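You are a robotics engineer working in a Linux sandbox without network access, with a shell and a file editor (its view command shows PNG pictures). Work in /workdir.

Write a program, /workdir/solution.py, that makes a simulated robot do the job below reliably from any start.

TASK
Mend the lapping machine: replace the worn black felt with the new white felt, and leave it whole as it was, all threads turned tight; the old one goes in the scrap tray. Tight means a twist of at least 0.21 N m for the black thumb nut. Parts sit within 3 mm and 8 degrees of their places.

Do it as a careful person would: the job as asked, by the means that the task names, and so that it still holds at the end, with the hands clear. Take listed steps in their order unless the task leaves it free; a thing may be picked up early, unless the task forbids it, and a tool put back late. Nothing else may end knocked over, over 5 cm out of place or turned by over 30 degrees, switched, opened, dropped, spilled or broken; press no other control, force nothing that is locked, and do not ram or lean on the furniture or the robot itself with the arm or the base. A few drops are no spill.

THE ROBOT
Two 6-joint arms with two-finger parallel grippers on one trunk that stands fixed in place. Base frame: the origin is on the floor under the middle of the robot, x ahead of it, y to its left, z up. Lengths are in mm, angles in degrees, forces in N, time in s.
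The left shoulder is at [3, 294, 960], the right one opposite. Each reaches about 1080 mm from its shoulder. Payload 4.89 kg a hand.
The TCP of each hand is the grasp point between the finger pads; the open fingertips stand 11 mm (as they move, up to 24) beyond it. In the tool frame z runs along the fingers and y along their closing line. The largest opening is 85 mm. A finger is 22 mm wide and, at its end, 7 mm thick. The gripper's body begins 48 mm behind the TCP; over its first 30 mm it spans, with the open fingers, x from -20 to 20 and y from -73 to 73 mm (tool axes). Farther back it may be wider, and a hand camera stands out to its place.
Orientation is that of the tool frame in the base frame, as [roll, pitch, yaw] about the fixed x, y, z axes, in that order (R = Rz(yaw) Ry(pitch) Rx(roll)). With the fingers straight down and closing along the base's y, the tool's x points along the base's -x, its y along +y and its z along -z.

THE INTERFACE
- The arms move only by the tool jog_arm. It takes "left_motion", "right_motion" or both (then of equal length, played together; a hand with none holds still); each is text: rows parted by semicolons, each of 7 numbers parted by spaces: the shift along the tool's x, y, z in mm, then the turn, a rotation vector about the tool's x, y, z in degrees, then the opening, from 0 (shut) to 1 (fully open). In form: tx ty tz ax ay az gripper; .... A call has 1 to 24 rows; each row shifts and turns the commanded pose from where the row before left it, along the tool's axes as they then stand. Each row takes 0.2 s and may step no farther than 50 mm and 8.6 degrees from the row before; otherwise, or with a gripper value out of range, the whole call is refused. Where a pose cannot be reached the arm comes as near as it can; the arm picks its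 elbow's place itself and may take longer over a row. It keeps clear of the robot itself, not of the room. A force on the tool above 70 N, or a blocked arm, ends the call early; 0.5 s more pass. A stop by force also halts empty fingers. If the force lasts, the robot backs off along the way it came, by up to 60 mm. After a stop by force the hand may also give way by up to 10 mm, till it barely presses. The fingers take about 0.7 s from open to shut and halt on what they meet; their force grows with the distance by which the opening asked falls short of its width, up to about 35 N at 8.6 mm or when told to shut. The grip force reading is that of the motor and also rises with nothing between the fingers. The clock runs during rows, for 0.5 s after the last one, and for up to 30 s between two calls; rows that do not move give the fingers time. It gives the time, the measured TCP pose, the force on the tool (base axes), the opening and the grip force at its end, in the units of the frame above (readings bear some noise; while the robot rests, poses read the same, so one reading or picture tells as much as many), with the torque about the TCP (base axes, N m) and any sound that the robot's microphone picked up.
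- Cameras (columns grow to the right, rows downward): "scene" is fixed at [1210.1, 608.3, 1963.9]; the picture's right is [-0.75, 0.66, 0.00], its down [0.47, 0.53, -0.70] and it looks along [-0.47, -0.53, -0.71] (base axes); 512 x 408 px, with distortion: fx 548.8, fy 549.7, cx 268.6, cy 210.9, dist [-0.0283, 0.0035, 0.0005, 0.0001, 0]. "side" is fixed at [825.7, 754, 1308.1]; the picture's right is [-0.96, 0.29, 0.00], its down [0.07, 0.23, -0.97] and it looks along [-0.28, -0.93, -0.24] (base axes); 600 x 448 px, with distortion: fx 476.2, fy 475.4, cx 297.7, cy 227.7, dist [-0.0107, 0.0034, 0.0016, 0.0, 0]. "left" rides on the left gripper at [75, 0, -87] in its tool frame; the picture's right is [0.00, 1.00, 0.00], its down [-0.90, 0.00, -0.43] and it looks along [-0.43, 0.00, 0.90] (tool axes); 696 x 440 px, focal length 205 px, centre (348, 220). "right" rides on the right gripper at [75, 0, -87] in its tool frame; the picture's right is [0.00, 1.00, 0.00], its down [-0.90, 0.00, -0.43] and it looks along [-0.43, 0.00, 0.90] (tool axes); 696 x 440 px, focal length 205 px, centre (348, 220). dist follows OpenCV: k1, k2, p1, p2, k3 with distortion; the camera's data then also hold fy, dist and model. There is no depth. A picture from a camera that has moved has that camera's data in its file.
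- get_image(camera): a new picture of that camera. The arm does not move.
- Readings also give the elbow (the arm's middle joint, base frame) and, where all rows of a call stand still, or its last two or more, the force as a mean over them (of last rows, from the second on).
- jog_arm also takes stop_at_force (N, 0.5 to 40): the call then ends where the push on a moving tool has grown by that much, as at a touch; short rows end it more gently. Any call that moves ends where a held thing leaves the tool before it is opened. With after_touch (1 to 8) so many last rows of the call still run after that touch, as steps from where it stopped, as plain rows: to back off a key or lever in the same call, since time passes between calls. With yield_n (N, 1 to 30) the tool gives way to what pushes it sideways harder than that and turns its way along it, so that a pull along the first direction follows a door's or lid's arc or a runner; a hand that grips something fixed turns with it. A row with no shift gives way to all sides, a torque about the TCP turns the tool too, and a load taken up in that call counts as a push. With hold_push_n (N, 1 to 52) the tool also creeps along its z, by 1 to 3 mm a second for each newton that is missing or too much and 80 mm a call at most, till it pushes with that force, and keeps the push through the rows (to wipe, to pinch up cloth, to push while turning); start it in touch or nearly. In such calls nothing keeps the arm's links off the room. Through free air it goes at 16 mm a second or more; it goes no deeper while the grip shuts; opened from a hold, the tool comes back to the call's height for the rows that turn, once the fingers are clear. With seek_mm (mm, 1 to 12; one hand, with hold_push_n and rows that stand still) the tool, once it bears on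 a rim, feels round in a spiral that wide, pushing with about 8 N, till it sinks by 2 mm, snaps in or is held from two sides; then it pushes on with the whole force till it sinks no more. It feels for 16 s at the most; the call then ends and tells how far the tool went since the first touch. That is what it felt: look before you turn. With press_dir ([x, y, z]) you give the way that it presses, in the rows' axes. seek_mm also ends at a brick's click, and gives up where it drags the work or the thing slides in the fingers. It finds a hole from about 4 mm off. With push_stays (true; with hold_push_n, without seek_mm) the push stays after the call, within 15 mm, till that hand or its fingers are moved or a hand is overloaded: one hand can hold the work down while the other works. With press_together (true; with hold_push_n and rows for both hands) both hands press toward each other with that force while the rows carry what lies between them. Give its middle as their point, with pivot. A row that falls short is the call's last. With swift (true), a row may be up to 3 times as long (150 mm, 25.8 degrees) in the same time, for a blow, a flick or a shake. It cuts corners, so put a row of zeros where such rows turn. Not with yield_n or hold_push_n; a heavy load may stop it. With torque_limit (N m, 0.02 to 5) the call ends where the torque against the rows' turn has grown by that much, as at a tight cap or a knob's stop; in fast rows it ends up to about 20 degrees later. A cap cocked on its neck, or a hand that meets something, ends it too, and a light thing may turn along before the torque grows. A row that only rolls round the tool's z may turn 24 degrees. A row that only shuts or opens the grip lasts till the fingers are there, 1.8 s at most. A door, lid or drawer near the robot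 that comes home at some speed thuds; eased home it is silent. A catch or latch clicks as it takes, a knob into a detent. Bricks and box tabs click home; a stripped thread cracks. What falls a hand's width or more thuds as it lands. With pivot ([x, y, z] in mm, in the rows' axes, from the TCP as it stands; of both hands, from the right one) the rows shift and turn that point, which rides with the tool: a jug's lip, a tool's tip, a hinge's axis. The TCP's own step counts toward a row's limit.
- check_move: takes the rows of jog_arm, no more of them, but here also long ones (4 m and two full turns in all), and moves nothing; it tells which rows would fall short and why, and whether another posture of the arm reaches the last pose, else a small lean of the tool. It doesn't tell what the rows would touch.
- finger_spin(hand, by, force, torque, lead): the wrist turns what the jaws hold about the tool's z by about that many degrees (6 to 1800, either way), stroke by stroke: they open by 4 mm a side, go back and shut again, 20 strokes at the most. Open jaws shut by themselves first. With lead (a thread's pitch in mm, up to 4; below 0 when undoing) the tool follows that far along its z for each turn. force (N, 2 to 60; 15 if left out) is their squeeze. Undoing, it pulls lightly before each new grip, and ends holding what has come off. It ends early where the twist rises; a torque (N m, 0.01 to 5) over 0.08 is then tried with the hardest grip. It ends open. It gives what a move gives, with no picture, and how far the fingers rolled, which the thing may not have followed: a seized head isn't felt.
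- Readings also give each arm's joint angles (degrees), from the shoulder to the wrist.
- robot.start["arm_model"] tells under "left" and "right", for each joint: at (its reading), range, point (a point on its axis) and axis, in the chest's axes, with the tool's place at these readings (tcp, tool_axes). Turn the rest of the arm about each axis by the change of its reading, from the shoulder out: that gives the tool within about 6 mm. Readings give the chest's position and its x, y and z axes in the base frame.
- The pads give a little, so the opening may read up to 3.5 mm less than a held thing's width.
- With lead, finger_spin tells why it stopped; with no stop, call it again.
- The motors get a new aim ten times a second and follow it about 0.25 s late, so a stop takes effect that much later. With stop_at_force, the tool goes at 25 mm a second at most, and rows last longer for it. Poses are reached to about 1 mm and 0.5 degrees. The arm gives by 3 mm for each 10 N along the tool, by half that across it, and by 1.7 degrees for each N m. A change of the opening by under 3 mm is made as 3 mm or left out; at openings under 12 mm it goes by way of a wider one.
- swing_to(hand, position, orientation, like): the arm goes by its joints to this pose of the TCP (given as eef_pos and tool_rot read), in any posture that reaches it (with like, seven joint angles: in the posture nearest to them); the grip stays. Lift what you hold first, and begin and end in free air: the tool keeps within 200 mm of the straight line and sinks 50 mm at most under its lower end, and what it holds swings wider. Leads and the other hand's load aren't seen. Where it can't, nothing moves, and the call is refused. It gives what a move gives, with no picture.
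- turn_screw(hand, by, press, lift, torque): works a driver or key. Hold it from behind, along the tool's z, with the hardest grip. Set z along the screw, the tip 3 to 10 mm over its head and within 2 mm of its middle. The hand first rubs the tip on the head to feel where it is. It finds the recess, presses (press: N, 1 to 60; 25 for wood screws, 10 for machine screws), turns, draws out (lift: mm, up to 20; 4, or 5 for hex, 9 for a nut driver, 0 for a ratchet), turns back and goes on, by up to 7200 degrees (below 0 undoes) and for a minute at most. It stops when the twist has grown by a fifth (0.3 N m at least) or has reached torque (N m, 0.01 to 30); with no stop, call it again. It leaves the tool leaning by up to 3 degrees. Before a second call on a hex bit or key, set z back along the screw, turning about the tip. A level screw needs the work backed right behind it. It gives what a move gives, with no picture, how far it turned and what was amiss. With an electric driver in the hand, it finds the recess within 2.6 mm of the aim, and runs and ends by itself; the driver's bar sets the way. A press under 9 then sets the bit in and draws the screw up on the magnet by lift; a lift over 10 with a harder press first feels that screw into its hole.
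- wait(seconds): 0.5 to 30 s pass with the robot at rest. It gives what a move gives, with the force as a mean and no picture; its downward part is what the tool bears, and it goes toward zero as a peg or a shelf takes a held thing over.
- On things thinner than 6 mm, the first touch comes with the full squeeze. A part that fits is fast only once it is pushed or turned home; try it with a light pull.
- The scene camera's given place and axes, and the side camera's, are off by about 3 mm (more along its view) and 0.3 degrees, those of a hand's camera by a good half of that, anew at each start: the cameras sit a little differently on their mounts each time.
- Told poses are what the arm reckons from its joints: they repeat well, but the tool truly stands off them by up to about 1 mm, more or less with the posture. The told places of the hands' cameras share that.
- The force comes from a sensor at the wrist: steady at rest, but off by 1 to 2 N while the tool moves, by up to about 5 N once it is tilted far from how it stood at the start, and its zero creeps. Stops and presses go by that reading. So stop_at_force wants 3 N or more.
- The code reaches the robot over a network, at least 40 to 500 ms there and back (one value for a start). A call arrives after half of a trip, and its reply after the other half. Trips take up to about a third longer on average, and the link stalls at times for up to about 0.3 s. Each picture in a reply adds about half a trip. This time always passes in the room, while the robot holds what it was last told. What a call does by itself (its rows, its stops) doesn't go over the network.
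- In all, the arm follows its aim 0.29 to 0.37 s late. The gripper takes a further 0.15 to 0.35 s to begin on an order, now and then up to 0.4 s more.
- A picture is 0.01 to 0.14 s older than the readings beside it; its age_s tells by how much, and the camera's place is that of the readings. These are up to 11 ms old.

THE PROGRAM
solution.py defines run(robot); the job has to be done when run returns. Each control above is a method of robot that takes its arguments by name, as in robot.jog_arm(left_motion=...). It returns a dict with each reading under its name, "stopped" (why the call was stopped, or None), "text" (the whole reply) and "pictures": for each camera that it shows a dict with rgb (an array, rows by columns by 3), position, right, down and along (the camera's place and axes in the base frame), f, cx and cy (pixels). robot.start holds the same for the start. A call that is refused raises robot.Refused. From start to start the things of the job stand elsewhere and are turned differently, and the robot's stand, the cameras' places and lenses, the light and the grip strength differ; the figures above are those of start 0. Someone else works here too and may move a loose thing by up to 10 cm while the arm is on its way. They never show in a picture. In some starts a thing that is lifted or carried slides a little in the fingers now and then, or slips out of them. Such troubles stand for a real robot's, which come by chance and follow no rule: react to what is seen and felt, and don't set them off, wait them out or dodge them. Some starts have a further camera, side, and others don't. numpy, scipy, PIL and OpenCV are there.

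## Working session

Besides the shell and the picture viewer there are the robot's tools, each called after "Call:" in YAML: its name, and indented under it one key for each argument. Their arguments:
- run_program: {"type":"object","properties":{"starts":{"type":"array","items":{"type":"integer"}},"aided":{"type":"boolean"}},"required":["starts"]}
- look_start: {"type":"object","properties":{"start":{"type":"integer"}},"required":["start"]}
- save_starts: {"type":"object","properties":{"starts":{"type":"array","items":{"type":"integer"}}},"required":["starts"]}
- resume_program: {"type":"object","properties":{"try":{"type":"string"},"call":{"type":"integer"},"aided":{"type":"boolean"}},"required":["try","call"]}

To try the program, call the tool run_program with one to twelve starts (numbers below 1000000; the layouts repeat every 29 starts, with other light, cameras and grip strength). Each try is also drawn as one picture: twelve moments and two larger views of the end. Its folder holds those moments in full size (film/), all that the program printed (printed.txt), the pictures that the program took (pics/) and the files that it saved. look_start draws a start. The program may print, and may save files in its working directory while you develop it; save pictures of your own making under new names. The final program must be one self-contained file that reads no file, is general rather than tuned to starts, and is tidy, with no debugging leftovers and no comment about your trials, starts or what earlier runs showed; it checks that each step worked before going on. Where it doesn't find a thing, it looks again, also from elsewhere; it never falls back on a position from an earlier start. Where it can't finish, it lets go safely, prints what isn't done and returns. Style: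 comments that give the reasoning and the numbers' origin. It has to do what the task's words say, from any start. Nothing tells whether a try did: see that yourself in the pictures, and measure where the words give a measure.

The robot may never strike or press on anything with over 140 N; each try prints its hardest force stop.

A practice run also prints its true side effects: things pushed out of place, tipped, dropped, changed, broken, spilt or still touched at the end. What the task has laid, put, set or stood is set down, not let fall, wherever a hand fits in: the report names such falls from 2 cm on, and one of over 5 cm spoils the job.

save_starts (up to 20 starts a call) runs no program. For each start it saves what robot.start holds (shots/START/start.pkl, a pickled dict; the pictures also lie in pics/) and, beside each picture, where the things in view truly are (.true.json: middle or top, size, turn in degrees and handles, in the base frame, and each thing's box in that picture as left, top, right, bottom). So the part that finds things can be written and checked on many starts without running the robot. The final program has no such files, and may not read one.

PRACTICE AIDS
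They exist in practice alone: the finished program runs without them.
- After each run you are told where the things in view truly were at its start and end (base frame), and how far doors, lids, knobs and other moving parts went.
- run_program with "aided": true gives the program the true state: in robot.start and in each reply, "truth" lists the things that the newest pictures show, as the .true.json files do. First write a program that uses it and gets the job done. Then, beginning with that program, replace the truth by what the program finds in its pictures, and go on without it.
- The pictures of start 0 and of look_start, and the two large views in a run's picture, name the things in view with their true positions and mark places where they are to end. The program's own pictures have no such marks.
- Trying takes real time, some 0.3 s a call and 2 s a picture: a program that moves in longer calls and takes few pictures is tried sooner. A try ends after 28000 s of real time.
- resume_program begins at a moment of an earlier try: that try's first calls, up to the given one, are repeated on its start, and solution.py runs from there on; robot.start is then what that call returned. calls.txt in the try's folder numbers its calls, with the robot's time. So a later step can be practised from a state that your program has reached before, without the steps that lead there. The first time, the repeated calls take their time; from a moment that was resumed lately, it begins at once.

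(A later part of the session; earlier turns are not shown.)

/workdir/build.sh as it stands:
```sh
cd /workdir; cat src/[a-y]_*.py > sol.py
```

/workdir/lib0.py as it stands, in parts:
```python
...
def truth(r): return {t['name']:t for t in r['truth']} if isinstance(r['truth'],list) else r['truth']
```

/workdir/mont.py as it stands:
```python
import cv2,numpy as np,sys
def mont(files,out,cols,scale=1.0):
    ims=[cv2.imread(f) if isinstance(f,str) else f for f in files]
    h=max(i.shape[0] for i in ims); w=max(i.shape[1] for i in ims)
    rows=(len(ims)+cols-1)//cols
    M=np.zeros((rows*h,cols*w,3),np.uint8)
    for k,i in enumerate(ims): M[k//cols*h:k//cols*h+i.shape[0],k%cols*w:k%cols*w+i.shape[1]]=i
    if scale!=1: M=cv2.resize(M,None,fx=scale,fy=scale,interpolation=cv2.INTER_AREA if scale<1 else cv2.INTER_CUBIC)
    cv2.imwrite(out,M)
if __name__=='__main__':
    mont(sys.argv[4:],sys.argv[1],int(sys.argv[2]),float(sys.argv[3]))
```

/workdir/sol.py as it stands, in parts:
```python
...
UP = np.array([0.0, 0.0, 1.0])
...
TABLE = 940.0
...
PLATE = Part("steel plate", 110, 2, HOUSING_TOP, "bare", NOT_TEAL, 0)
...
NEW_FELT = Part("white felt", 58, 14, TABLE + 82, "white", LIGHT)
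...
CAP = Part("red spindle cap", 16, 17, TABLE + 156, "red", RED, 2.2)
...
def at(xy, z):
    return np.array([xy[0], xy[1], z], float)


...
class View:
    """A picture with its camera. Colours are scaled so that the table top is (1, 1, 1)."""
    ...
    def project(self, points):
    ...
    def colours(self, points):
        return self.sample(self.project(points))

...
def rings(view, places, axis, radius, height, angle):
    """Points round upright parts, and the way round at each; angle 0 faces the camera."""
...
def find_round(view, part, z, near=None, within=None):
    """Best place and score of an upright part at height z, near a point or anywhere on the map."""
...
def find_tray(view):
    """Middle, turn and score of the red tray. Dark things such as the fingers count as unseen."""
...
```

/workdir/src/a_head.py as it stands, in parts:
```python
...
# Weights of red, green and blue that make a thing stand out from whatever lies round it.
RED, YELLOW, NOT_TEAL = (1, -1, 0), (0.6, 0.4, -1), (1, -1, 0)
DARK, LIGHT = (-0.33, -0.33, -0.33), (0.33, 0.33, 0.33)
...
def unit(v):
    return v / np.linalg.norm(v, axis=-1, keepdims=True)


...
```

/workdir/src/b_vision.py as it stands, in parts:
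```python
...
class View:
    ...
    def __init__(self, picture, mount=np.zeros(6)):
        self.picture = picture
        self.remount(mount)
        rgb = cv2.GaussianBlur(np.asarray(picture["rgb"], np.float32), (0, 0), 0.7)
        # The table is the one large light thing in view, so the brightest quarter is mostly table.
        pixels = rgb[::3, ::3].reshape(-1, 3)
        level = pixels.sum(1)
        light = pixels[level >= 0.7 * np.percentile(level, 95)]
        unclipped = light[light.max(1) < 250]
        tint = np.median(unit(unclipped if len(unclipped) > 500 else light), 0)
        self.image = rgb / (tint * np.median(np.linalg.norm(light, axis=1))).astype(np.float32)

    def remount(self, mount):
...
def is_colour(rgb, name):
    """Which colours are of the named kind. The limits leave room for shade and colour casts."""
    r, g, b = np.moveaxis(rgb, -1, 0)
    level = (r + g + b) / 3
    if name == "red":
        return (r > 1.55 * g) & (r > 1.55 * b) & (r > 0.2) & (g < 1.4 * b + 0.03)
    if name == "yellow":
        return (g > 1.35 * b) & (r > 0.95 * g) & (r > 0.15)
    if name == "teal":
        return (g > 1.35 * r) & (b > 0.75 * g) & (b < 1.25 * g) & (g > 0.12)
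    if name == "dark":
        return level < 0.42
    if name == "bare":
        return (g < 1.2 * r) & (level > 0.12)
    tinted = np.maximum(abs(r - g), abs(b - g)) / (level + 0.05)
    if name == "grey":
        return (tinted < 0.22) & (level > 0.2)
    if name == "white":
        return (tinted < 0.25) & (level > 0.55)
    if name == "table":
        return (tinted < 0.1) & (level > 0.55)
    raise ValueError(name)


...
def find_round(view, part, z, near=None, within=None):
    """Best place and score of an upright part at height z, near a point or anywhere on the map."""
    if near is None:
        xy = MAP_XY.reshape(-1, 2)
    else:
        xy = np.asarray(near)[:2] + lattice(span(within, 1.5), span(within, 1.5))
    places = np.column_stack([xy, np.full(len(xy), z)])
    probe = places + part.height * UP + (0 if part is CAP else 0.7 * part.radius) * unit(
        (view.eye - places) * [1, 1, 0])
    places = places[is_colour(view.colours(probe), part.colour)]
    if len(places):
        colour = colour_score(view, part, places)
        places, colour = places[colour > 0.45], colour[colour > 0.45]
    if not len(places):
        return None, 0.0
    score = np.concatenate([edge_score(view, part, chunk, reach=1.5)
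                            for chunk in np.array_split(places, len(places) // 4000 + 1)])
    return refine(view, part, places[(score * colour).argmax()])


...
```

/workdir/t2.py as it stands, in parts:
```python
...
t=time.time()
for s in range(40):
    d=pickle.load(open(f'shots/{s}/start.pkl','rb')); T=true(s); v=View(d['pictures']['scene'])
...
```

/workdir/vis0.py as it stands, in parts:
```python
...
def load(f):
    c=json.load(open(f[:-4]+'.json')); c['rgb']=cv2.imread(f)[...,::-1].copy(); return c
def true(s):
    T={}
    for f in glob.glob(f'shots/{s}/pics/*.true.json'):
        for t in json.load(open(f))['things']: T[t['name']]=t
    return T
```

```bash
cd /workdir; cat > t3.py <<'E'
from sol import *; from vis0 import load,true; import pickle,time,glob
from mont import mont
np.set_printoptions(precision=2,suppress=True,linewidth=200)
ims=[]
def show(v,m,k=8,w=40):
    p=v.project(at(m,1003)).astype(int); im=cv2.resize(np.clip(v.image[p[1]-w:p[1]+w,p[0]-w:p[0]+w,::-1]*200,0,255).astype(np.uint8),(400,400),interpolation=cv2.INTER_NEAREST); ims.append(im)
    for r in (41,50,58.5,62):
        c=v.colours(rings(v,at(m,1002)[None],UP,r,0,np.array([-90,-45,0,45,90.]))[0])[0]; print('  ',r,*c)
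for s in (17,39):
    d=pickle.load(open(f'shots/{s}/start.pkl','rb')); T=true(s); v=View(d['pictures']['scene']); print(s); show(v,T['lapping machine']['centre'])
    t=time.time(); find_round(v,PLATE,PLATE.seat); t1=time.time(); find_round(v,NEW_FELT,TABLE); t2=time.time(); find_tray(v); print(t1-t,t2-t1,time.time()-t2)
T=pickle.load(open(f'runs/012_start0/truth.pkl','rb')); m=np.array(T['lapping machine']['centre'][:2])
for f in sorted(glob.glob(f'runs/012_start0/pics/*right.png'))[2:4]:
    v=View(load(f)); print(find_round(v,PLATE,PLATE.seat,m,25),find_round(v,CAP,CAP.seat,m,6)); show(v,m,w=80)
mont(ims,'v/m1.png',4)
E
python3 t3.py
```

```text
17
   41 [1.05 1.06 1.04] [0.6  0.6  0.58] [0.86 0.87 0.85] [1.3  1.31 1.29] [1.3  1.32 1.3 ]
   50 [1.06 1.07 1.05] [0.93 0.95 0.93] [0.91 0.94 0.92] [0.94 0.97 0.96] [1.09 1.13 1.12]
   58.5 [0.57 0.65 0.64] [0.35 0.44 0.43] [0.4 0.5 0.5] [0.39 0.52 0.51] [0.4  0.54 0.54]
   62 [0.35 0.48 0.48] [0.24 0.35 0.35] [0.28 0.4  0.4 ] [0.29 0.41 0.41] [0.3  0.43 0.43]
3.3084676265716553 0.4663107395172119 1.3030815124511719
39
   41 [1.14 1.22 1.27] [1.13 1.18 1.19] [0.36 0.33 0.3 ] [1.12 1.17 1.17] [1.14 1.21 1.27]
   50 [1.1  1.19 1.22] [1.13 1.22 1.24] [0.85 0.84 0.81] [1.14 1.23 1.26] [1.12 1.21 1.25]
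   58.5 [0.38 0.45 0.44] [0.54 0.59 0.58] [0.41 0.47 0.45] [0.65 0.72 0.71] [0.44 0.54 0.53]
   62 [0.89 0.93 0.92] [0.53 0.58 0.58] [0.18 0.27 0.27] [0.56 0.63 0.62] [0.47 0.55 0.53]
2.5537168979644775 0.40745043754577637 1.4854791164398193
(array([ 814.9, -176.8, 1002. ]), np.float64(0.134155735373497)) (array([ 816.1, -177. , 1096. ]), np.float64(0.5243013501167297))
   41 [0.25 0.23 0.2 ] [0.62 0.62 0.59] [1.06 1.11 1.13] [1.05 1.1  1.12] [1.06 1.1  1.13]
   50 [0.27 0.25 0.23] [0.65 0.65 0.62] [1.06 1.11 1.13] [1.06 1.11 1.13] [1.06 1.11 1.13]
   58.5 [0.13 0.18 0.18] [0.21 0.34 0.33] [0.34 0.48 0.47] [0.64 0.73 0.71] [0.42 0.55 0.54]
   62 [0.34 0.33 0.33] [0.22 0.37 0.37] [0.23 0.39 0.38] [0.64 0.74 0.73] [0.92 0.94 0.94]
(array([ 813.2, -178.2, 1002. ]), np.float64(0.28986088931560516)) (array([ 812.8, -178.2, 1096. ]), np.float64(0.5910616517066956))
   41 [0.87 0.88 0.85] [1.05 1.1  1.12] [1.05 1.1  1.12] [0.88 0.89 0.86] [0.45 0.43 0.41]
   50 [0.87 0.86 0.84] [1.05 1.1  1.11] [1.05 1.11 1.12] [0.88 0.87 0.85] [0.47 0.45 0.43]
   58.5 [0.3  0.48 0.48] [0.34 0.52 0.52] [0.48 0.61 0.6 ] [0.23 0.42 0.41] [0.22 0.37 0.36]
   62 [0.3  0.5  0.49] [0.57 0.64 0.64] [0.48 0.62 0.61] [0.46 0.53 0.52] [0.22 0.38 0.38]
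```

View /workdir/v/m1.png

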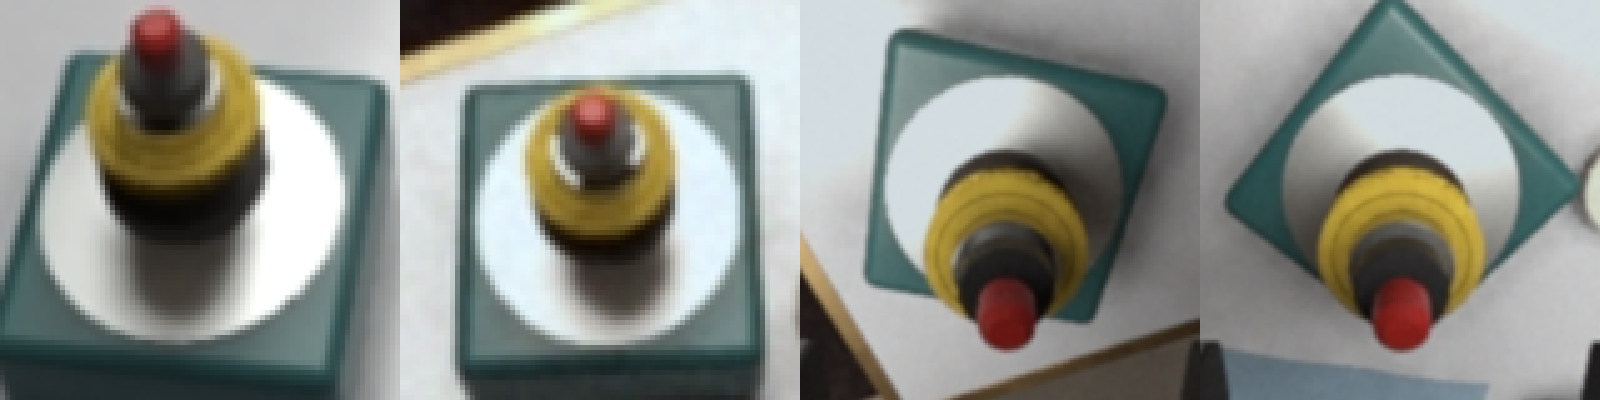

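```bash
cd /workdir; python3 - <<'E'
import re
s=open('src/b_vision.py').read()
s=s.replace("""        self.image = rgb / (tint * np.median(np.linalg.norm(light, axis=1))).astype(np.float32)
""","""        white = tint * np.median(np.linalg.norm(light, axis=1))
        # Clipping all channels at the same level keeps glare from taking on a tint.
        self.image = np.minimum(rgb / white, 255 / white.max()).astype(np.float32)
""")
s=s.replace("return (g > 1.35 * r) & (b > 0.75 * g) & (b < 1.25 * g) & (g > 0.12)","return (g - r > 0.035 + 0.05 * level) & (abs(b - g) < 0.45 * (g - r) + 0.015)")
s=s.replace("""        return (g < 1.2 * r) & (level > 0.12)""","""        return (g - r < 0.03 + 0.05 * level) & (level > 0.12)""")
s=s.replace("""    probe = places + part.height * UP + (0 if part is CAP else 0.7 * part.radius) * unit(
        (view.eye - places) * [1, 1, 0])
    places = places[is_colour(view.colours(probe), part.colour)]
""","""    # One point on the near side rules out most places cheaply.
    out, colour = (part.radius + 4, "teal") if part is PLATE else (0.7 * part.radius, part.colour)
    probe = rings(view, places, UP, out, part.height, np.zeros(1))[0][:, 0]
    places = places[is_colour(view.colours(probe), colour)]
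""")
open('src/b_vision.py','w').write(s)
s=open('src/a_head.py').read()
s=s.replace("(0.6, 0.4, -1), (1, -1, 0)","(0.6, 0.4, -1), (1, -0.7, 0)")
open('src/a_head.py','w').write(s)
E
sh build.sh; sed -i 's/for s in range(40)/for s in (1,4,7,14,17,22,23,24,33,39)/' t2.py; python3 t2.py
```

```text
1 m 3.5 0.55 | f 2.8 0.60 | t 2.2 0 0.91
4 m 4.5 0.51 | f 4.8 0.54 | t 3.2 -1 0.92     7 m 4.7 0.53 | f 4.9 0.52 | t 4.5 1 0.92
14 m 6.2 0.55 | f 6.8 0.53 | t 5.1 -1 0.92     17 m 4.7 0.61 | f 4.0 0.59 | t 4.2 1 0.88
22 m 6.3 0.51 | f 4.9 0.62 | t 5.4 0 0.95     23 m 7.4 0.57 | f 7.9 0.45 | t 11.0 0 0.98
24 m 6.1 0.56 | f 5.8 0.58 | t 5.8 2 0.95     33 m 4.0 0.51 | f 4.7 0.60 | t 5.1 -1 0.92
39 m 2.2 0.51 | f 2.3 0.59 | t 3.2 0 0.93
23.636518239974976
0 [-1.1  1.7 -4.8] [-1.7 -1.5 -0.9] spindle [ 0.7 -0.8] err 0.26 yaw -1 felt [-0.2 -0.3] 0.51 [-1.9 -0.6] 0.58 tray [0. 2.] 0.99
3 [-1.1  0.6 -6.1] [-2.8  0.7  0.1] spindle [-0.6  1.5] err 0.46 yaw -0 felt [-0.7  0.6] 0.53 [-2.1  0.8] 0.57 tray [-2.  3.] 0.98
7 [ 0.4  1.1 -5.9] [-2.  -2.  -0.6] spindle [-0.6  1.7] err 0.34 yaw -0 felt [-2.1  1.4] 0.62 [-2.5  2.6] 0.66 tray [-2.  6.] 0.85
9 [ 0.8 -0.1 -3.1] [-5.4  0.2  0.3] spindle [-0.6  1.3] err 0.31 yaw -1 felt [-1.5  0.8] 0.62 [-1.9  0.6] 0.67 tray [-1.  0.] 0.87
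10 [-0.6  1.9 -5.1] [-1.7 -0.7 -0.5] spindle [-0.1 -0.4] err 0.31 yaw -0 felt [-1.2 -0.1] 0.61 [-1.6 -0.7] 0.53 tray [1. 1.] 0.84
14 [-1.3  0.6 -6. ] [-3.  -0.2 -0.4] spindle [-0.2  1.5] err 0.40 yaw 0 felt [-0.7  1.8] 0.54 [-1.2  2. ] 0.59 tray [-1.  3.] 0.94
16 [ 0.9  0.7 -2.7] [-1.9 -0.4  0. ] spindle [0.7 0. ] err 0.29 yaw 1 felt [0.9 0.7] 0.61 [450.5  82.6] 0.44 tray [2. 1.] 0.97
23 [-0.8 -0.8  2.2] [ 1.4 -0.5 -0.4] spindle [-0.6 -0.7] err 0.29 yaw 0 felt [-0.5  0.3] 0.55 [-1.2 -0.3] 0.55 tray [1. 1.] 0.92
```

```bash
cd /workdir && ls -la . src && cat build.sh && cat src/a_head.py && cat src/b_vision.py
```

```text
.:
total 84
drwxr-xr-x  8 agent agent  4096 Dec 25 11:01 .
drwxr-xr-x 22 root  root   4096 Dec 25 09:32 ..
-rw-r--r--  1 agent agent    41 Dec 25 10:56 build.sh
-rw-r--r--  1 agent agent   390 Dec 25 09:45 dump.py
-rw-r--r--  1 agent agent  2659 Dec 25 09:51 lib0.py
-rw-r--r--  1 agent agent   605 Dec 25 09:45 mont.py
drwxr-xr-x  2 agent agent  4096 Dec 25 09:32 pics
drwxr-xr-x 19 agent agent  4096 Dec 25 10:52 runs
drwxr-xr-x 42 agent agent  4096 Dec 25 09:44 shots
-rw-r--r--  1 agent agent 15934 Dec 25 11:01 sol.py
-rw-r--r--  1 agent agent  3518 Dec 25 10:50 solution.py
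drwxr-xr-x  2 agent agent  4096 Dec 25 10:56 src
drwxr-xr-x  3 agent agent  4096 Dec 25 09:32 start0
-rw-r--r--  1 agent agent  1913 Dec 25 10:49 t1.py
-rw-r--r--  1 agent agent  1432 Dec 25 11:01 t2.py
-rw-r--r--  1 agent agent  1144 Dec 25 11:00 t3.py
drwxr-xr-x  2 agent agent  4096 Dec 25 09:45 v
-rw-r--r--  1 agent agent   952 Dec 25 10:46 vis0.py

src:
total 24
drwxr-xr-x 2 agent agent  4096 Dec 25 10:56 .
drwxr-xr-x 8 agent agent  4096 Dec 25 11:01 ..
-rw-r--r-- 1 agent agent  3771 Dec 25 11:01 a_head.py
-rw-r--r-- 1 agent agent 12163 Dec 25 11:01 b_vision.py
cd /workdir; cat src/[a-y]_*.py > sol.py
"""Change the felt of the lapping machine.

From the top down the spindle carries a snap-on cap, a thumb nut, a flange, a mop, a spacer and
the worn felt. The right hand takes them off one by one, parks them on the table, lays the worn
felt in the scrap tray and builds the stack up again on the new felt. The left hand only watches.

Lengths are in mm, angles in degrees, forces in N and torques in N m, all in the base frame
unless said otherwise. The place of a round part is the middle of its underside.
"""
from dataclasses import dataclass

import cv2
import numpy as np
from scipy.optimize import least_squares
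from scipy.spatial.transform import Rotation

UP = np.array([0.0, 0.0, 1.0])

# Sizes of the bench and the machine, as measured with the hand camera and by touch.
TABLE = 940.0
HOUSING_SIDE, HOUSING_TOP = 125.0, TABLE + 62
SPINDLE_TOP = TABLE + 164
BORE = 10.0  # of all the loose discs; the spindle is 8 mm thick
TRAY_SIDE, TRAY_WALL, TRAY_FLOOR, TRAY_RIM = 110.0, 5.0, TABLE + 4, TABLE + 24

# Weights of red, green and blue that make a thing stand out from whatever lies round it.
RED, YELLOW, NOT_TEAL = (1, -1, 0), (0.6, 0.4, -1), (1, -0.7, 0)
DARK, LIGHT = (-0.33, -0.33, -0.33), (0.33, 0.33, 0.33)


@dataclass(frozen=True)
class Part:
    name: str
    diameter: float
    height: float
    seat: float  # height of the underside when the part is in its place on the machine
    colour: str
    contrast: tuple
    chamfer: float = 0.5  # by so much the outline lies below the top

    @property
    def radius(self):
        return self.diameter / 2


PLATE = Part("steel plate", 110, 2, HOUSING_TOP, "bare", NOT_TEAL, 0)
OLD_FELT = Part("worn black felt", 58, 14, TABLE + 82, "dark", DARK)
NEW_FELT = Part("white felt", 58, 14, TABLE + 82, "white", LIGHT)
SPACER = Part("brass spacer", 24, 16, TABLE + 96, "yellow", YELLOW)
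MOP = Part("yellow cotton mop", 58, 14, TABLE + 112, "yellow", YELLOW, 1.5)
FLANGE = Part("clamp flange", 36, 10, TABLE + 126, "grey", DARK)
NUT = Part("black thumb nut", 30, 15, TABLE + 136, "dark", DARK)
CAP = Part("red spindle cap", 16, 17, TABLE + 156, "red", RED, 2.2)


class Trouble(Exception):
    """A step that could not be done; the message says which."""


def at(xy, z):
    return np.array([xy[0], xy[1], z], float)


def unit(v):
    return v / np.linalg.norm(v, axis=-1, keepdims=True)


def direction(angle):
    """Level unit vector(s) at that angle from the base's x."""
    a = np.radians(angle)
    return np.stack([np.cos(a), np.sin(a), np.zeros_like(a)], -1)


def lattice(*ranges):
    """All combinations of the given values, one to a row."""
    return np.stack(np.meshgrid(*ranges, indexing="ij"), -1).reshape(-1, len(ranges))


def span(half, step):
    n = int(round(half / step))
    return np.arange(-n, n + 1) * step


# The map of the bench: all that the right arm can reach, in cells of 2 mm.
CELL = 2.0
MAP_CORNER = np.array([300.0, -560.0])
MAP_SHAPE = (440, 540)
MAP_XY = (MAP_CORNER + CELL * lattice(*map(np.arange, MAP_SHAPE))).reshape(*MAP_SHAPE, 2)


def cells(points):
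    """Index of the map cells under the points."""
    index = np.rint((np.asarray(points)[..., :2] - MAP_CORNER) / CELL).astype(int)
    return np.clip(index[..., 0], 0, MAP_SHAPE[0] - 1), np.clip(index[..., 1], 0, MAP_SHAPE[1] - 1)


def map_plane(z):
    return np.dstack([MAP_XY, np.full(MAP_SHAPE, z)])


def round_kernel(radius):
    size = 2 * int(round(radius / CELL)) + 1
    return cv2.getStructuringElement(cv2.MORPH_ELLIPSE, (size, size))


def square_distance(xy, centre, yaw):
    """Half the side of the square about that centre, turned by yaw, on which the points lie."""
    offset = xy - centre
    return np.maximum(abs(offset @ direction(yaw)[:2]), abs(offset @ direction(yaw + 90)[:2]))


# ---------------------------------------------------------------------------------- seeing

class View:
    """A picture with its camera. Colours are scaled so that the table top is (1, 1, 1)."""

    def __init__(self, picture, mount=np.zeros(6)):
        self.picture = picture
        self.remount(mount)
        rgb = cv2.GaussianBlur(np.asarray(picture["rgb"], np.float32), (0, 0), 0.7)
        # The table is the one large light thing in view, so the brightest quarter is mostly table.
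        pixels = rgb[::3, ::3].reshape(-1, 3)
        level = pixels.sum(1)
        light = pixels[level >= 0.7 * np.percentile(level, 95)]
        unclipped = light[light.max(1) < 250]
        tint = np.median(unit(unclipped if len(unclipped) > 500 else light), 0)
        white = tint * np.median(np.linalg.norm(light, axis=1))
        # Clipping all channels at the same level keeps glare from taking on a tint.
        self.image = np.minimum(rgb / white, 255 / white.max()).astype(np.float32)

    def remount(self, mount):
        """Correct the told place of the camera by a shift and a turn in its own axes."""
        told = np.array([self.picture[key] for key in ("right", "down", "along")], float)
        self.eye = np.asarray(self.picture["position"], float) + mount[:3] @ told
        self.axes = Rotation.from_rotvec(mount[3:], degrees=True).as_matrix() @ told

    def project(self, points):
        camera = self.picture
        local = (points - self.eye) @ self.axes.T
        depth = np.maximum(local[..., 2], 1e-3)
        x, y = np.clip(local[..., 0] / depth, -3, 3), np.clip(local[..., 1] / depth, -3, 3)
        if "dist" in camera:
            k1, k2, p1, p2, k3 = camera["dist"]
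            rr = np.minimum(x * x + y * y, 1.0)
            gain = 1 + rr * (k1 + rr * (k2 + rr * k3))
            x, y = (x * gain + 2 * p1 * x * y + p2 * (rr + 2 * x * x),
                    y * gain + 2 * p2 * x * y + p1 * (rr + 2 * y * y))
        pixel = np.stack([camera["f"] * x + camera["cx"],
                          camera.get("fy", camera["f"]) * y + camera["cy"]], -1)
        return np.where(local[..., 2:] > 1, pixel, -100.0)

    def sample(self, pixels):
        """Colours at the pixels; NaN outside the picture."""
        flat = pixels.reshape(-1, 2).astype(np.float32)
        # cv2.remap wants a two-dimensional map with sides under 32767.
        grid = np.resize(flat, (len(flat) // 1024 + 1, 1024, 2))
        found = cv2.remap(self.image, grid, None, cv2.INTER_LINEAR, borderValue=(np.nan,) * 3)
        return found.reshape(-1, 3)[:len(flat)].reshape(*pixels.shape[:-1], 3)

    def colours(self, points):
        return self.sample(self.project(points))

    def pixel_size(self, point):
        return np.linalg.norm(point - self.eye, axis=-1) / self.picture["f"]


def is_colour(rgb, name):
    """Which colours are of the named kind. The limits leave room for shade and colour casts."""
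    r, g, b = np.moveaxis(rgb, -1, 0)
    level = (r + g + b) / 3
    if name == "red":
        return (r > 1.55 * g) & (r > 1.55 * b) & (r > 0.2) & (g < 1.4 * b + 0.03)
    if name == "yellow":
        return (g > 1.35 * b) & (r > 0.95 * g) & (r > 0.15)
    if name == "teal":
        return (g - r > 0.035 + 0.05 * level) & (abs(b - g) < 0.45 * (g - r) + 0.015)
    if name == "dark":
        return level < 0.42
    if name == "bare":
        return (g - r < 0.03 + 0.05 * level) & (level > 0.12)
    tinted = np.maximum(abs(r - g), abs(b - g)) / (level + 0.05)
    if name == "grey":
        return (tinted < 0.22) & (level > 0.2)
    if name == "white":
        return (tinted < 0.25) & (level > 0.55)
    if name == "table":
        return (tinted < 0.1) & (level > 0.55)
    raise ValueError(name)


def rings(view, places, axis, radius, height, angle):
    """Points round upright parts, and the way round at each; angle 0 faces the camera."""
    toward = view.eye - places
    toward = unit(toward - (toward @ axis)[:, None] * axis)[:, None]
    across = np.cross(axis, toward)
    cos, sin = np.cos(np.radians(angle))[:, None], np.sin(np.radians(angle))[:, None]
    outward = cos * toward + sin * across
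    points = places[:, None] + np.reshape(radius, (-1, 1)) * outward + np.reshape(height, (-1, 1)) * axis
    return points, cos * across - sin * toward


def edges(part):
    """A part's edges as rows of radius, height, angle, and the way that the edge runs.

    The way is 0 for an edge that runs round the part, and 1 or -1 for one that runs up or down.
    """
    def arc(radius, height, first, last, count):
        return [(radius, height, angle, 0) for angle in np.linspace(first, last, count)]

    if part is PLATE:  # the stack hides the far side
        return np.array(arc(part.radius, 0.5, -110, 110, 40))
    top = part.height - part.chamfer
    if part in (NEW_FELT, FLANGE):  # their sides hardly differ from the table
        return np.array(arc(part.radius, top, 0, 352, 45) + arc(BORE / 2, top, 0, 340, 18))
    rows = arc(part.radius, top, 100, 260, 20) + arc(part.radius, 0.3, -70, 70, 18)
    if part.height > part.radius:
        rows += [(part.radius, height, 85 * way, way)
                 for height in np.linspace(0.2, 0.8, 5) * top for way in (1, -1)]
    return np.array(rows)


def edge_score(view, part, places, axis=UP, reach=1.0):
    """How well the picture's edges follow the part's, from 0 to 1, for each of the places."""
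    radius, height, angle, way = edges(part).T
    points, along = rings(view, places, axis, radius, height, angle)
    along = np.where(way[:, None] == 0, along, way[:, None] * axis)
    pixels = view.project(points)
    tangent = unit(view.project(points + 0.1 * along) - pixels + 1e-9)
    outward = reach * np.stack([-tangent[..., 1], tangent[..., 0]], -1)
    step = (view.sample(pixels - outward) - view.sample(pixels + outward)) @ np.float32(part.contrast)
    if part in (NEW_FELT, FLANGE):  # either may be lighter or darker than what is behind it
        step = abs(step)
    step = np.maximum(np.nan_to_num(step), 0)
    # Levelling off keeps one strong edge from outweighing the rest of the outline.
    return (step / (step + 0.12)).mean(1)


def colour_score(view, part, places, axis=UP):
    """Share of the part's top that has its colour, for each of the places."""
    angle = np.linspace(-110, 110, 12) if part is PLATE else np.arange(0.0, 360, 30)
    radius = 0.5 * part.radius if part is CAP else max(0.75 * part.radius, BORE / 2 + 3.5)
    face = view.colours(rings(view, places, axis, radius, part.height, angle)[0])
    share = is_colour(face, part.colour).mean(1)
    if part is PLATE:
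        housing = view.colours(rings(view, places, axis, part.radius + 3.5, 0, angle)[0])
        share = share * is_colour(housing, "teal").mean(1)
    if part is NEW_FELT:  # only its dark bore tells it from the bare table
        bore = view.colours(places + part.height * axis).mean(-1)
        share = share * (bore < 0.88 * np.median(face.mean(-1), 1))
    return share


def refine(view, part, place, axis=UP, ways=np.eye(3)[:2], reach=2.0):
    """The place, within about reach along the two ways, at which the edges fit best."""
    for half, step in ((reach, reach / 5), (reach / 4, reach / 20)):
        trials = place + lattice(span(half, step), span(half, step)) @ ways
        score = edge_score(view, part, trials, axis)
        place = trials[score.argmax()]
    return place, score.max() * colour_score(view, part, place[None], axis)[0]


def find_round(view, part, z, near=None, within=None):
    """Best place and score of an upright part at height z, near a point or anywhere on the map."""
    if near is None:
        xy = MAP_XY.reshape(-1, 2)
    else:
        xy = np.asarray(near)[:2] + lattice(span(within, 1.5), span(within, 1.5))
    places = np.column_stack([xy, np.full(len(xy), z)])
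    # One point on the near side rules out most places cheaply.
    out, colour = (part.radius + 4, "teal") if part is PLATE else (0.7 * part.radius, part.colour)
    probe = rings(view, places, UP, out, part.height, np.zeros(1))[0][:, 0]
    places = places[is_colour(view.colours(probe), colour)]
    if len(places):
        colour = colour_score(view, part, places)
        places, colour = places[colour > 0.45], colour[colour > 0.45]
    if not len(places):
        return None, 0.0
    score = np.concatenate([edge_score(view, part, chunk, reach=1.5)
                            for chunk in np.array_split(places, len(places) // 4000 + 1)])
    return refine(view, part, places[(score * colour).argmax()])


def housing_yaw(views, xy):
    """The turn of the square housing: its four corners show teal where its sides do not."""
    yaws = np.arange(0.0, 90, 2)
    angle, radius = lattice([45, 135, 225, 315], [68, 72, 76, 80]).T
    corners = at(xy, HOUSING_TOP - 2) + radius[:, None] * direction(yaws[:, None] + angle)
    votes = sum(is_colour(view.colours(corners), "teal").sum(1) for view in views)
    return np.degrees(np.angle(np.exp(4j * np.radians(yaws)) @ votes ** 2)) / 4


def find_tray(view):
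    """Middle, turn and score of the red tray. Dark things such as the fingers count as unseen."""
    rim, foot = (view.colours(map_plane(z)) for z in (TRAY_RIM - 1, TABLE + 2))
    # Only within the tray's own square is it red both at the rim's height and at the table's.
    red = is_colour(rim, "red") & is_colour(foot, "red")
    other = (is_colour(rim, "white") | is_colour(foot, "white"))
    evidence = red.astype(np.float32) - other
    offsets = CELL * lattice(span(50, 1), span(50, 1)).reshape(101, 101, 2)
    best = (None, 0.0, 0.0)
    for yaw in np.arange(0.0, 90, 5):
        half = square_distance(offsets, 0, yaw)
        inside = half < TRAY_SIDE / 2 - 2
        round_it = (half > TRAY_SIDE / 2) & (half < TRAY_SIDE / 2 + 14)
        pattern = inside / inside.sum() - 0.5 * round_it / round_it.sum()
        fit = cv2.filter2D(evidence, -1, pattern.astype(np.float32)) / 1.5
        index = np.unravel_index(fit.argmax(), fit.shape)
        if fit[index] > best[2]:
            best = (MAP_XY[index], yaw, float(fit[index]))
    return best


def bare_table(view):
    """Map of where this view shows bare table: the largest smooth patch of its colour."""
    plane = map_plane(TABLE)
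    rgb = view.colours(plane)
    level = np.nan_to_num(rgb.mean(-1))
    smooth = cv2.morphologyEx(level, cv2.MORPH_GRADIENT, np.ones((3, 3), np.uint8)) < 0.12
    near = view.pixel_size(plane) < 2.5
    mask = (is_colour(rgb, "table") & smooth & near).astype(np.uint8)
    mask = cv2.morphologyEx(mask, cv2.MORPH_OPEN, round_kernel(6))
    count, labels, stats, _ = cv2.connectedComponentsWithStats(mask)
    if count < 2:
        return np.zeros(MAP_SHAPE, bool)
    return labels == 1 + stats[1:, cv2.CC_STAT_AREA].argmax()


def calibrate(views, guess):
    """The hand camera's true mount and the spindle's place, from views all round the spindle.

    An error of the mount turns with the wrist while the machine stays, so the two part cleanly.
    The cap stands where held parts will be and the plate far below it: together they fix both
    the shift and the turn. Returns the mount, the place and the largest misfit in pixels.
    """
    marks = []
    for view in views:
        plate, score = find_round(view, PLATE, PLATE.seat, guess, 25)
        if score < 0.3:
            continue
        cap, cap_score = find_round(view, CAP, CAP.seat, plate, 6)
        for place, height in [(plate, 0)] + ([(cap, CAP.height / 2)] if cap_score > 0.3 else []):
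            marks.append((view, place[2] + height, view.project(place + height * UP)))
    if len(marks) < 5:
        return None, None, np.inf

    def misfit(q):
        rows = []
        for view, z, pixel in marks:
            view.remount(q[:6])
            rows.append(view.project(at(q[6:], z)) - pixel)
        # A fit is good to some 0.3 px; the mount is told to be within about 1.5 mm and 0.2 degrees.
        return np.concatenate([np.ravel(rows) / 0.3, q[:3] / 1.5, q[3:6] / 0.2])

    fit = least_squares(misfit, np.r_[np.zeros(6), guess[:2]], loss="soft_l1", x_scale=1.0)
    return fit.x[:6], fit.x[6:], 0.3 * abs(misfit(fit.x)[:-6]).max()
```

```bash
cd /workdir && cat lib0.py && cat vis0.py && cat mont.py && cat t2.py && ls runs && nproc
```

```text
import numpy as np, cv2, pickle
from scipy.spatial.transform import Rotation as Rot
def rot_of(rpy): return Rot.from_euler('xyz',rpy,degrees=True)
def down(yaw=0,pitch=0):
    return Rot.from_euler('z',yaw,degrees=True)*Rot.from_euler('y',-pitch,degrees=True)*rot_of([180,0,180])
def ext(w): return float(np.interp(w,[0,16,36,58,72,85],[24,24.1,22.8,19.1,15.5,10.8]))
class Arm:
    def __init__(s,robot,side):
        s.robot=robot; s.side=side; s.r=robot.start; s.g=min(1,s.r[side+'_width']/85) if s.r[side+'_finger_force']<5 else 0; s.sync()
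    def sync(s): s.cp=s.p; s.cR=s.R
    @property
    def p(s): return np.array(s.r[s.side+'_eef_pos'])
    @property
    def R(s): return rot_of(s.r[s.side+'_tool_rot'])
    def jog(s,rows,**k):
        t=';'.join(' '.join('%.3f'%v for v in r) for r in rows)
        p0=s.cp.copy()
        s.r=s.robot.jog_arm(**{s.side+'_motion':t},**k)
        for r in rows:
            s.cp=s.cp+s.cR.apply(r[:3]); s.cR=s.cR*Rot.from_rotvec(r[3:6],degrees=True)
        if s.r['stopped'] or 'hold_push_n' in k or 'out of reach' in s.r['text']: s.sync()
        return s.r
    def move(s,p,R=None,g=None,step=40,**k):
        R=s.cR if R is None else R
        if g is not None: s.g=g
        d=np.array(p)-s.cp; w=(s.cR.inv()*R).as_rotvec(degrees=True)
        n=max(1,int(np.ceil(max(np.linalg.norm(d)/step,np.linalg.norm(w)/8))))
        Rc=s.cR; rows=[]
        for i in range(n):
            rows.append([*Rc.inv().apply(d/n),*(w/n),s.g]); Rc=Rc*Rot.from_rotvec(w/n,degrees=True)
        for i in range(0,n,24):
            s.jog(rows[i:i+24],**k)
            if s.r['stopped']: break
        return s.r
    def grip(s,w): s.g=w/85; return s.jog([[0,0,0,0,0,0,s.g]])
    def spin(s,**k):
        s.r=s.robot.finger_spin(hand=s.side,**k); s.sync(); s.g=min(1,s.r[s.side+'_width']/85) if s.r[s.side+'_finger_force']<5 else 0
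    def show(s,tag=''):
        r=s.r; k=s.side
        extra=[l for l in r['text'].split('\n') if not l.startswith(('left_','right_','chest','time_s','right joints allow','left joints allow'))]
        print(tag,'t',r['time_s'],r[k+'_eef_pos'],r[k+'_tool_rot'],'F',r[k+'_ft_force'],'M',r[k+'_moment'],'w',r[k+'_width'],r[k+'_finger_force'],'j6',r[k+'_joint angles'][6],' | '.join(e[:260] for e in extra))
    def look(s,*names,cam=None):
        r=s.robot.get_image(camera=cam or s.side)
        if 'truth' in r:
            T=truth(r)
            for n in T:
                if any(k in n for k in names): print('   truth',n,T[n].get('centre'),T[n].get('yaw'),T[n].get('tilt'))
        return r
def truth(r): return {t['name']:t for t in r['truth']} if isinstance(r['truth'],list) else r['truth']
import numpy as np, cv2, pickle, json, glob
def project(c,P):
    d=np.asarray(P,float)-np.asarray(c['position'])
    z=d@np.asarray(c['along']); x=d@np.asarray(c['right'])/z; y=d@np.asarray(c['down'])/z
    if 'dist' in c:
        k1,k2,p1,p2,k3=c['dist']; r=x*x+y*y; s=1+r*(k1+r*(k2+r*k3))
        x,y=x*s+2*p1*x*y+p2*(r+2*x*x), y*s+p1*(r+2*y*y)+2*p2*x*y
    return np.stack([c['f']*x+c['cx'],c.get('fy',c['f'])*y+c['cy']],-1)
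def rect(c,z,x0=480,x1=1060,y0=-400,y1=400,s=2):
    X,Y=np.meshgrid(np.arange(x0,x1,s),np.arange(y0,y1,s),indexing='ij')
    uv=project(c,np.stack([X,Y,np.full(X.shape,z)],-1)).astype(np.float32)
    return cv2.remap(c['rgb'],uv[...,0],uv[...,1],cv2.INTER_LINEAR),X,Y
def load(f):
    c=json.load(open(f[:-4]+'.json')); c['rgb']=cv2.imread(f)[...,::-1].copy(); return c
def true(s):
    T={}
    for f in glob.glob(f'shots/{s}/pics/*.true.json'):
        for t in json.load(open(f))['things']: T[t['name']]=t
    return T
import cv2,numpy as np,sys
def mont(files,out,cols,scale=1.0):
    ims=[cv2.imread(f) if isinstance(f,str) else f for f in files]
    h=max(i.shape[0] for i in ims); w=max(i.shape[1] for i in ims)
    rows=(len(ims)+cols-1)//cols
    M=np.zeros((rows*h,cols*w,3),np.uint8)
    for k,i in enumerate(ims): M[k//cols*h:k//cols*h+i.shape[0],k%cols*w:k%cols*w+i.shape[1]]=i
    if scale!=1: M=cv2.resize(M,None,fx=scale,fy=scale,interpolation=cv2.INTER_AREA if scale<1 else cv2.INTER_CUBIC)
    cv2.imwrite(out,M)
if __name__=='__main__':
    mont(sys.argv[4:],sys.argv[1],int(sys.argv[2]),float(sys.argv[3]))
from sol import *; from vis0 import load,true; import pickle,time,glob
np.set_printoptions(precision=1,suppress=True)
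t=time.time()
for s in (1,4,7,14,17,22,23,24,33,39):
    d=pickle.load(open(f'shots/{s}/start.pkl','rb')); T=true(s); v=View(d['pictures']['scene'])
    m,ms=find_round(v,PLATE,PLATE.seat); f,fs=find_round(v,NEW_FELT,TABLE); tr,ty,ts=find_tray(v)
    tt=T['scrap tray']; c=tt.get('top') or tt['centre']
    e=lambda p,c: np.inf if p is None else np.linalg.norm(p[:2]-c[:2])
    print(s,'m %.1f %.2f | f %.1f %.2f | t %.1f %.0f %.2f'%(e(m,T['lapping machine']['centre']),ms,e(f,T['white felt']['centre']),fs,e(tr,c),(ty-tt['yaw']+45)%90-45,ts), end='\n' if s%2 else '     ')
print(time.time()-t)
for s in (0,3,7,9,10,14,16,23):
    T=pickle.load(open(f'runs/012_start{s}/truth.pkl','rb')); m=np.array(T['lapping machine']['centre'][:2])
    fs=sorted(glob.glob(f'runs/012_start{s}/pics/*right.png'))[1:]
    V=[View(load(f)) for f in fs]
    mount,xy,err=calibrate(V[1:4],m+3)
    for v in V: v.remount(mount)
    f,sc=find_round(V[4],NEW_FELT,TABLE); f0,sc0=find_round(V[0],NEW_FELT,TABLE); tr=find_tray(V[0])
    print(s,mount[:3],mount[3:].round(2)*10,'spindle',xy-m,'err %.2f'%err,'yaw %.0f'%((housing_yaw(V[1:4],xy)-T['lapping machine']['yaw']+45)%90-45),'felt',f[:2]-T['white felt']['centre'][:2],'%.2f'%sc,f0[:2]-T['white felt']['centre'][:2],'%.2f'%sc0,'tray',tr[0]-T['scrap tray']['top'][:2],'%.2f'%tr[2])
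003_start8
004_start8
005_start8
006_start8
007_start8
008_start8
009_start8
010_start8
011_start8
012_start0
012_start10
012_start14
012_start16
012_start23
012_start3
012_start7
012_start9
2
```

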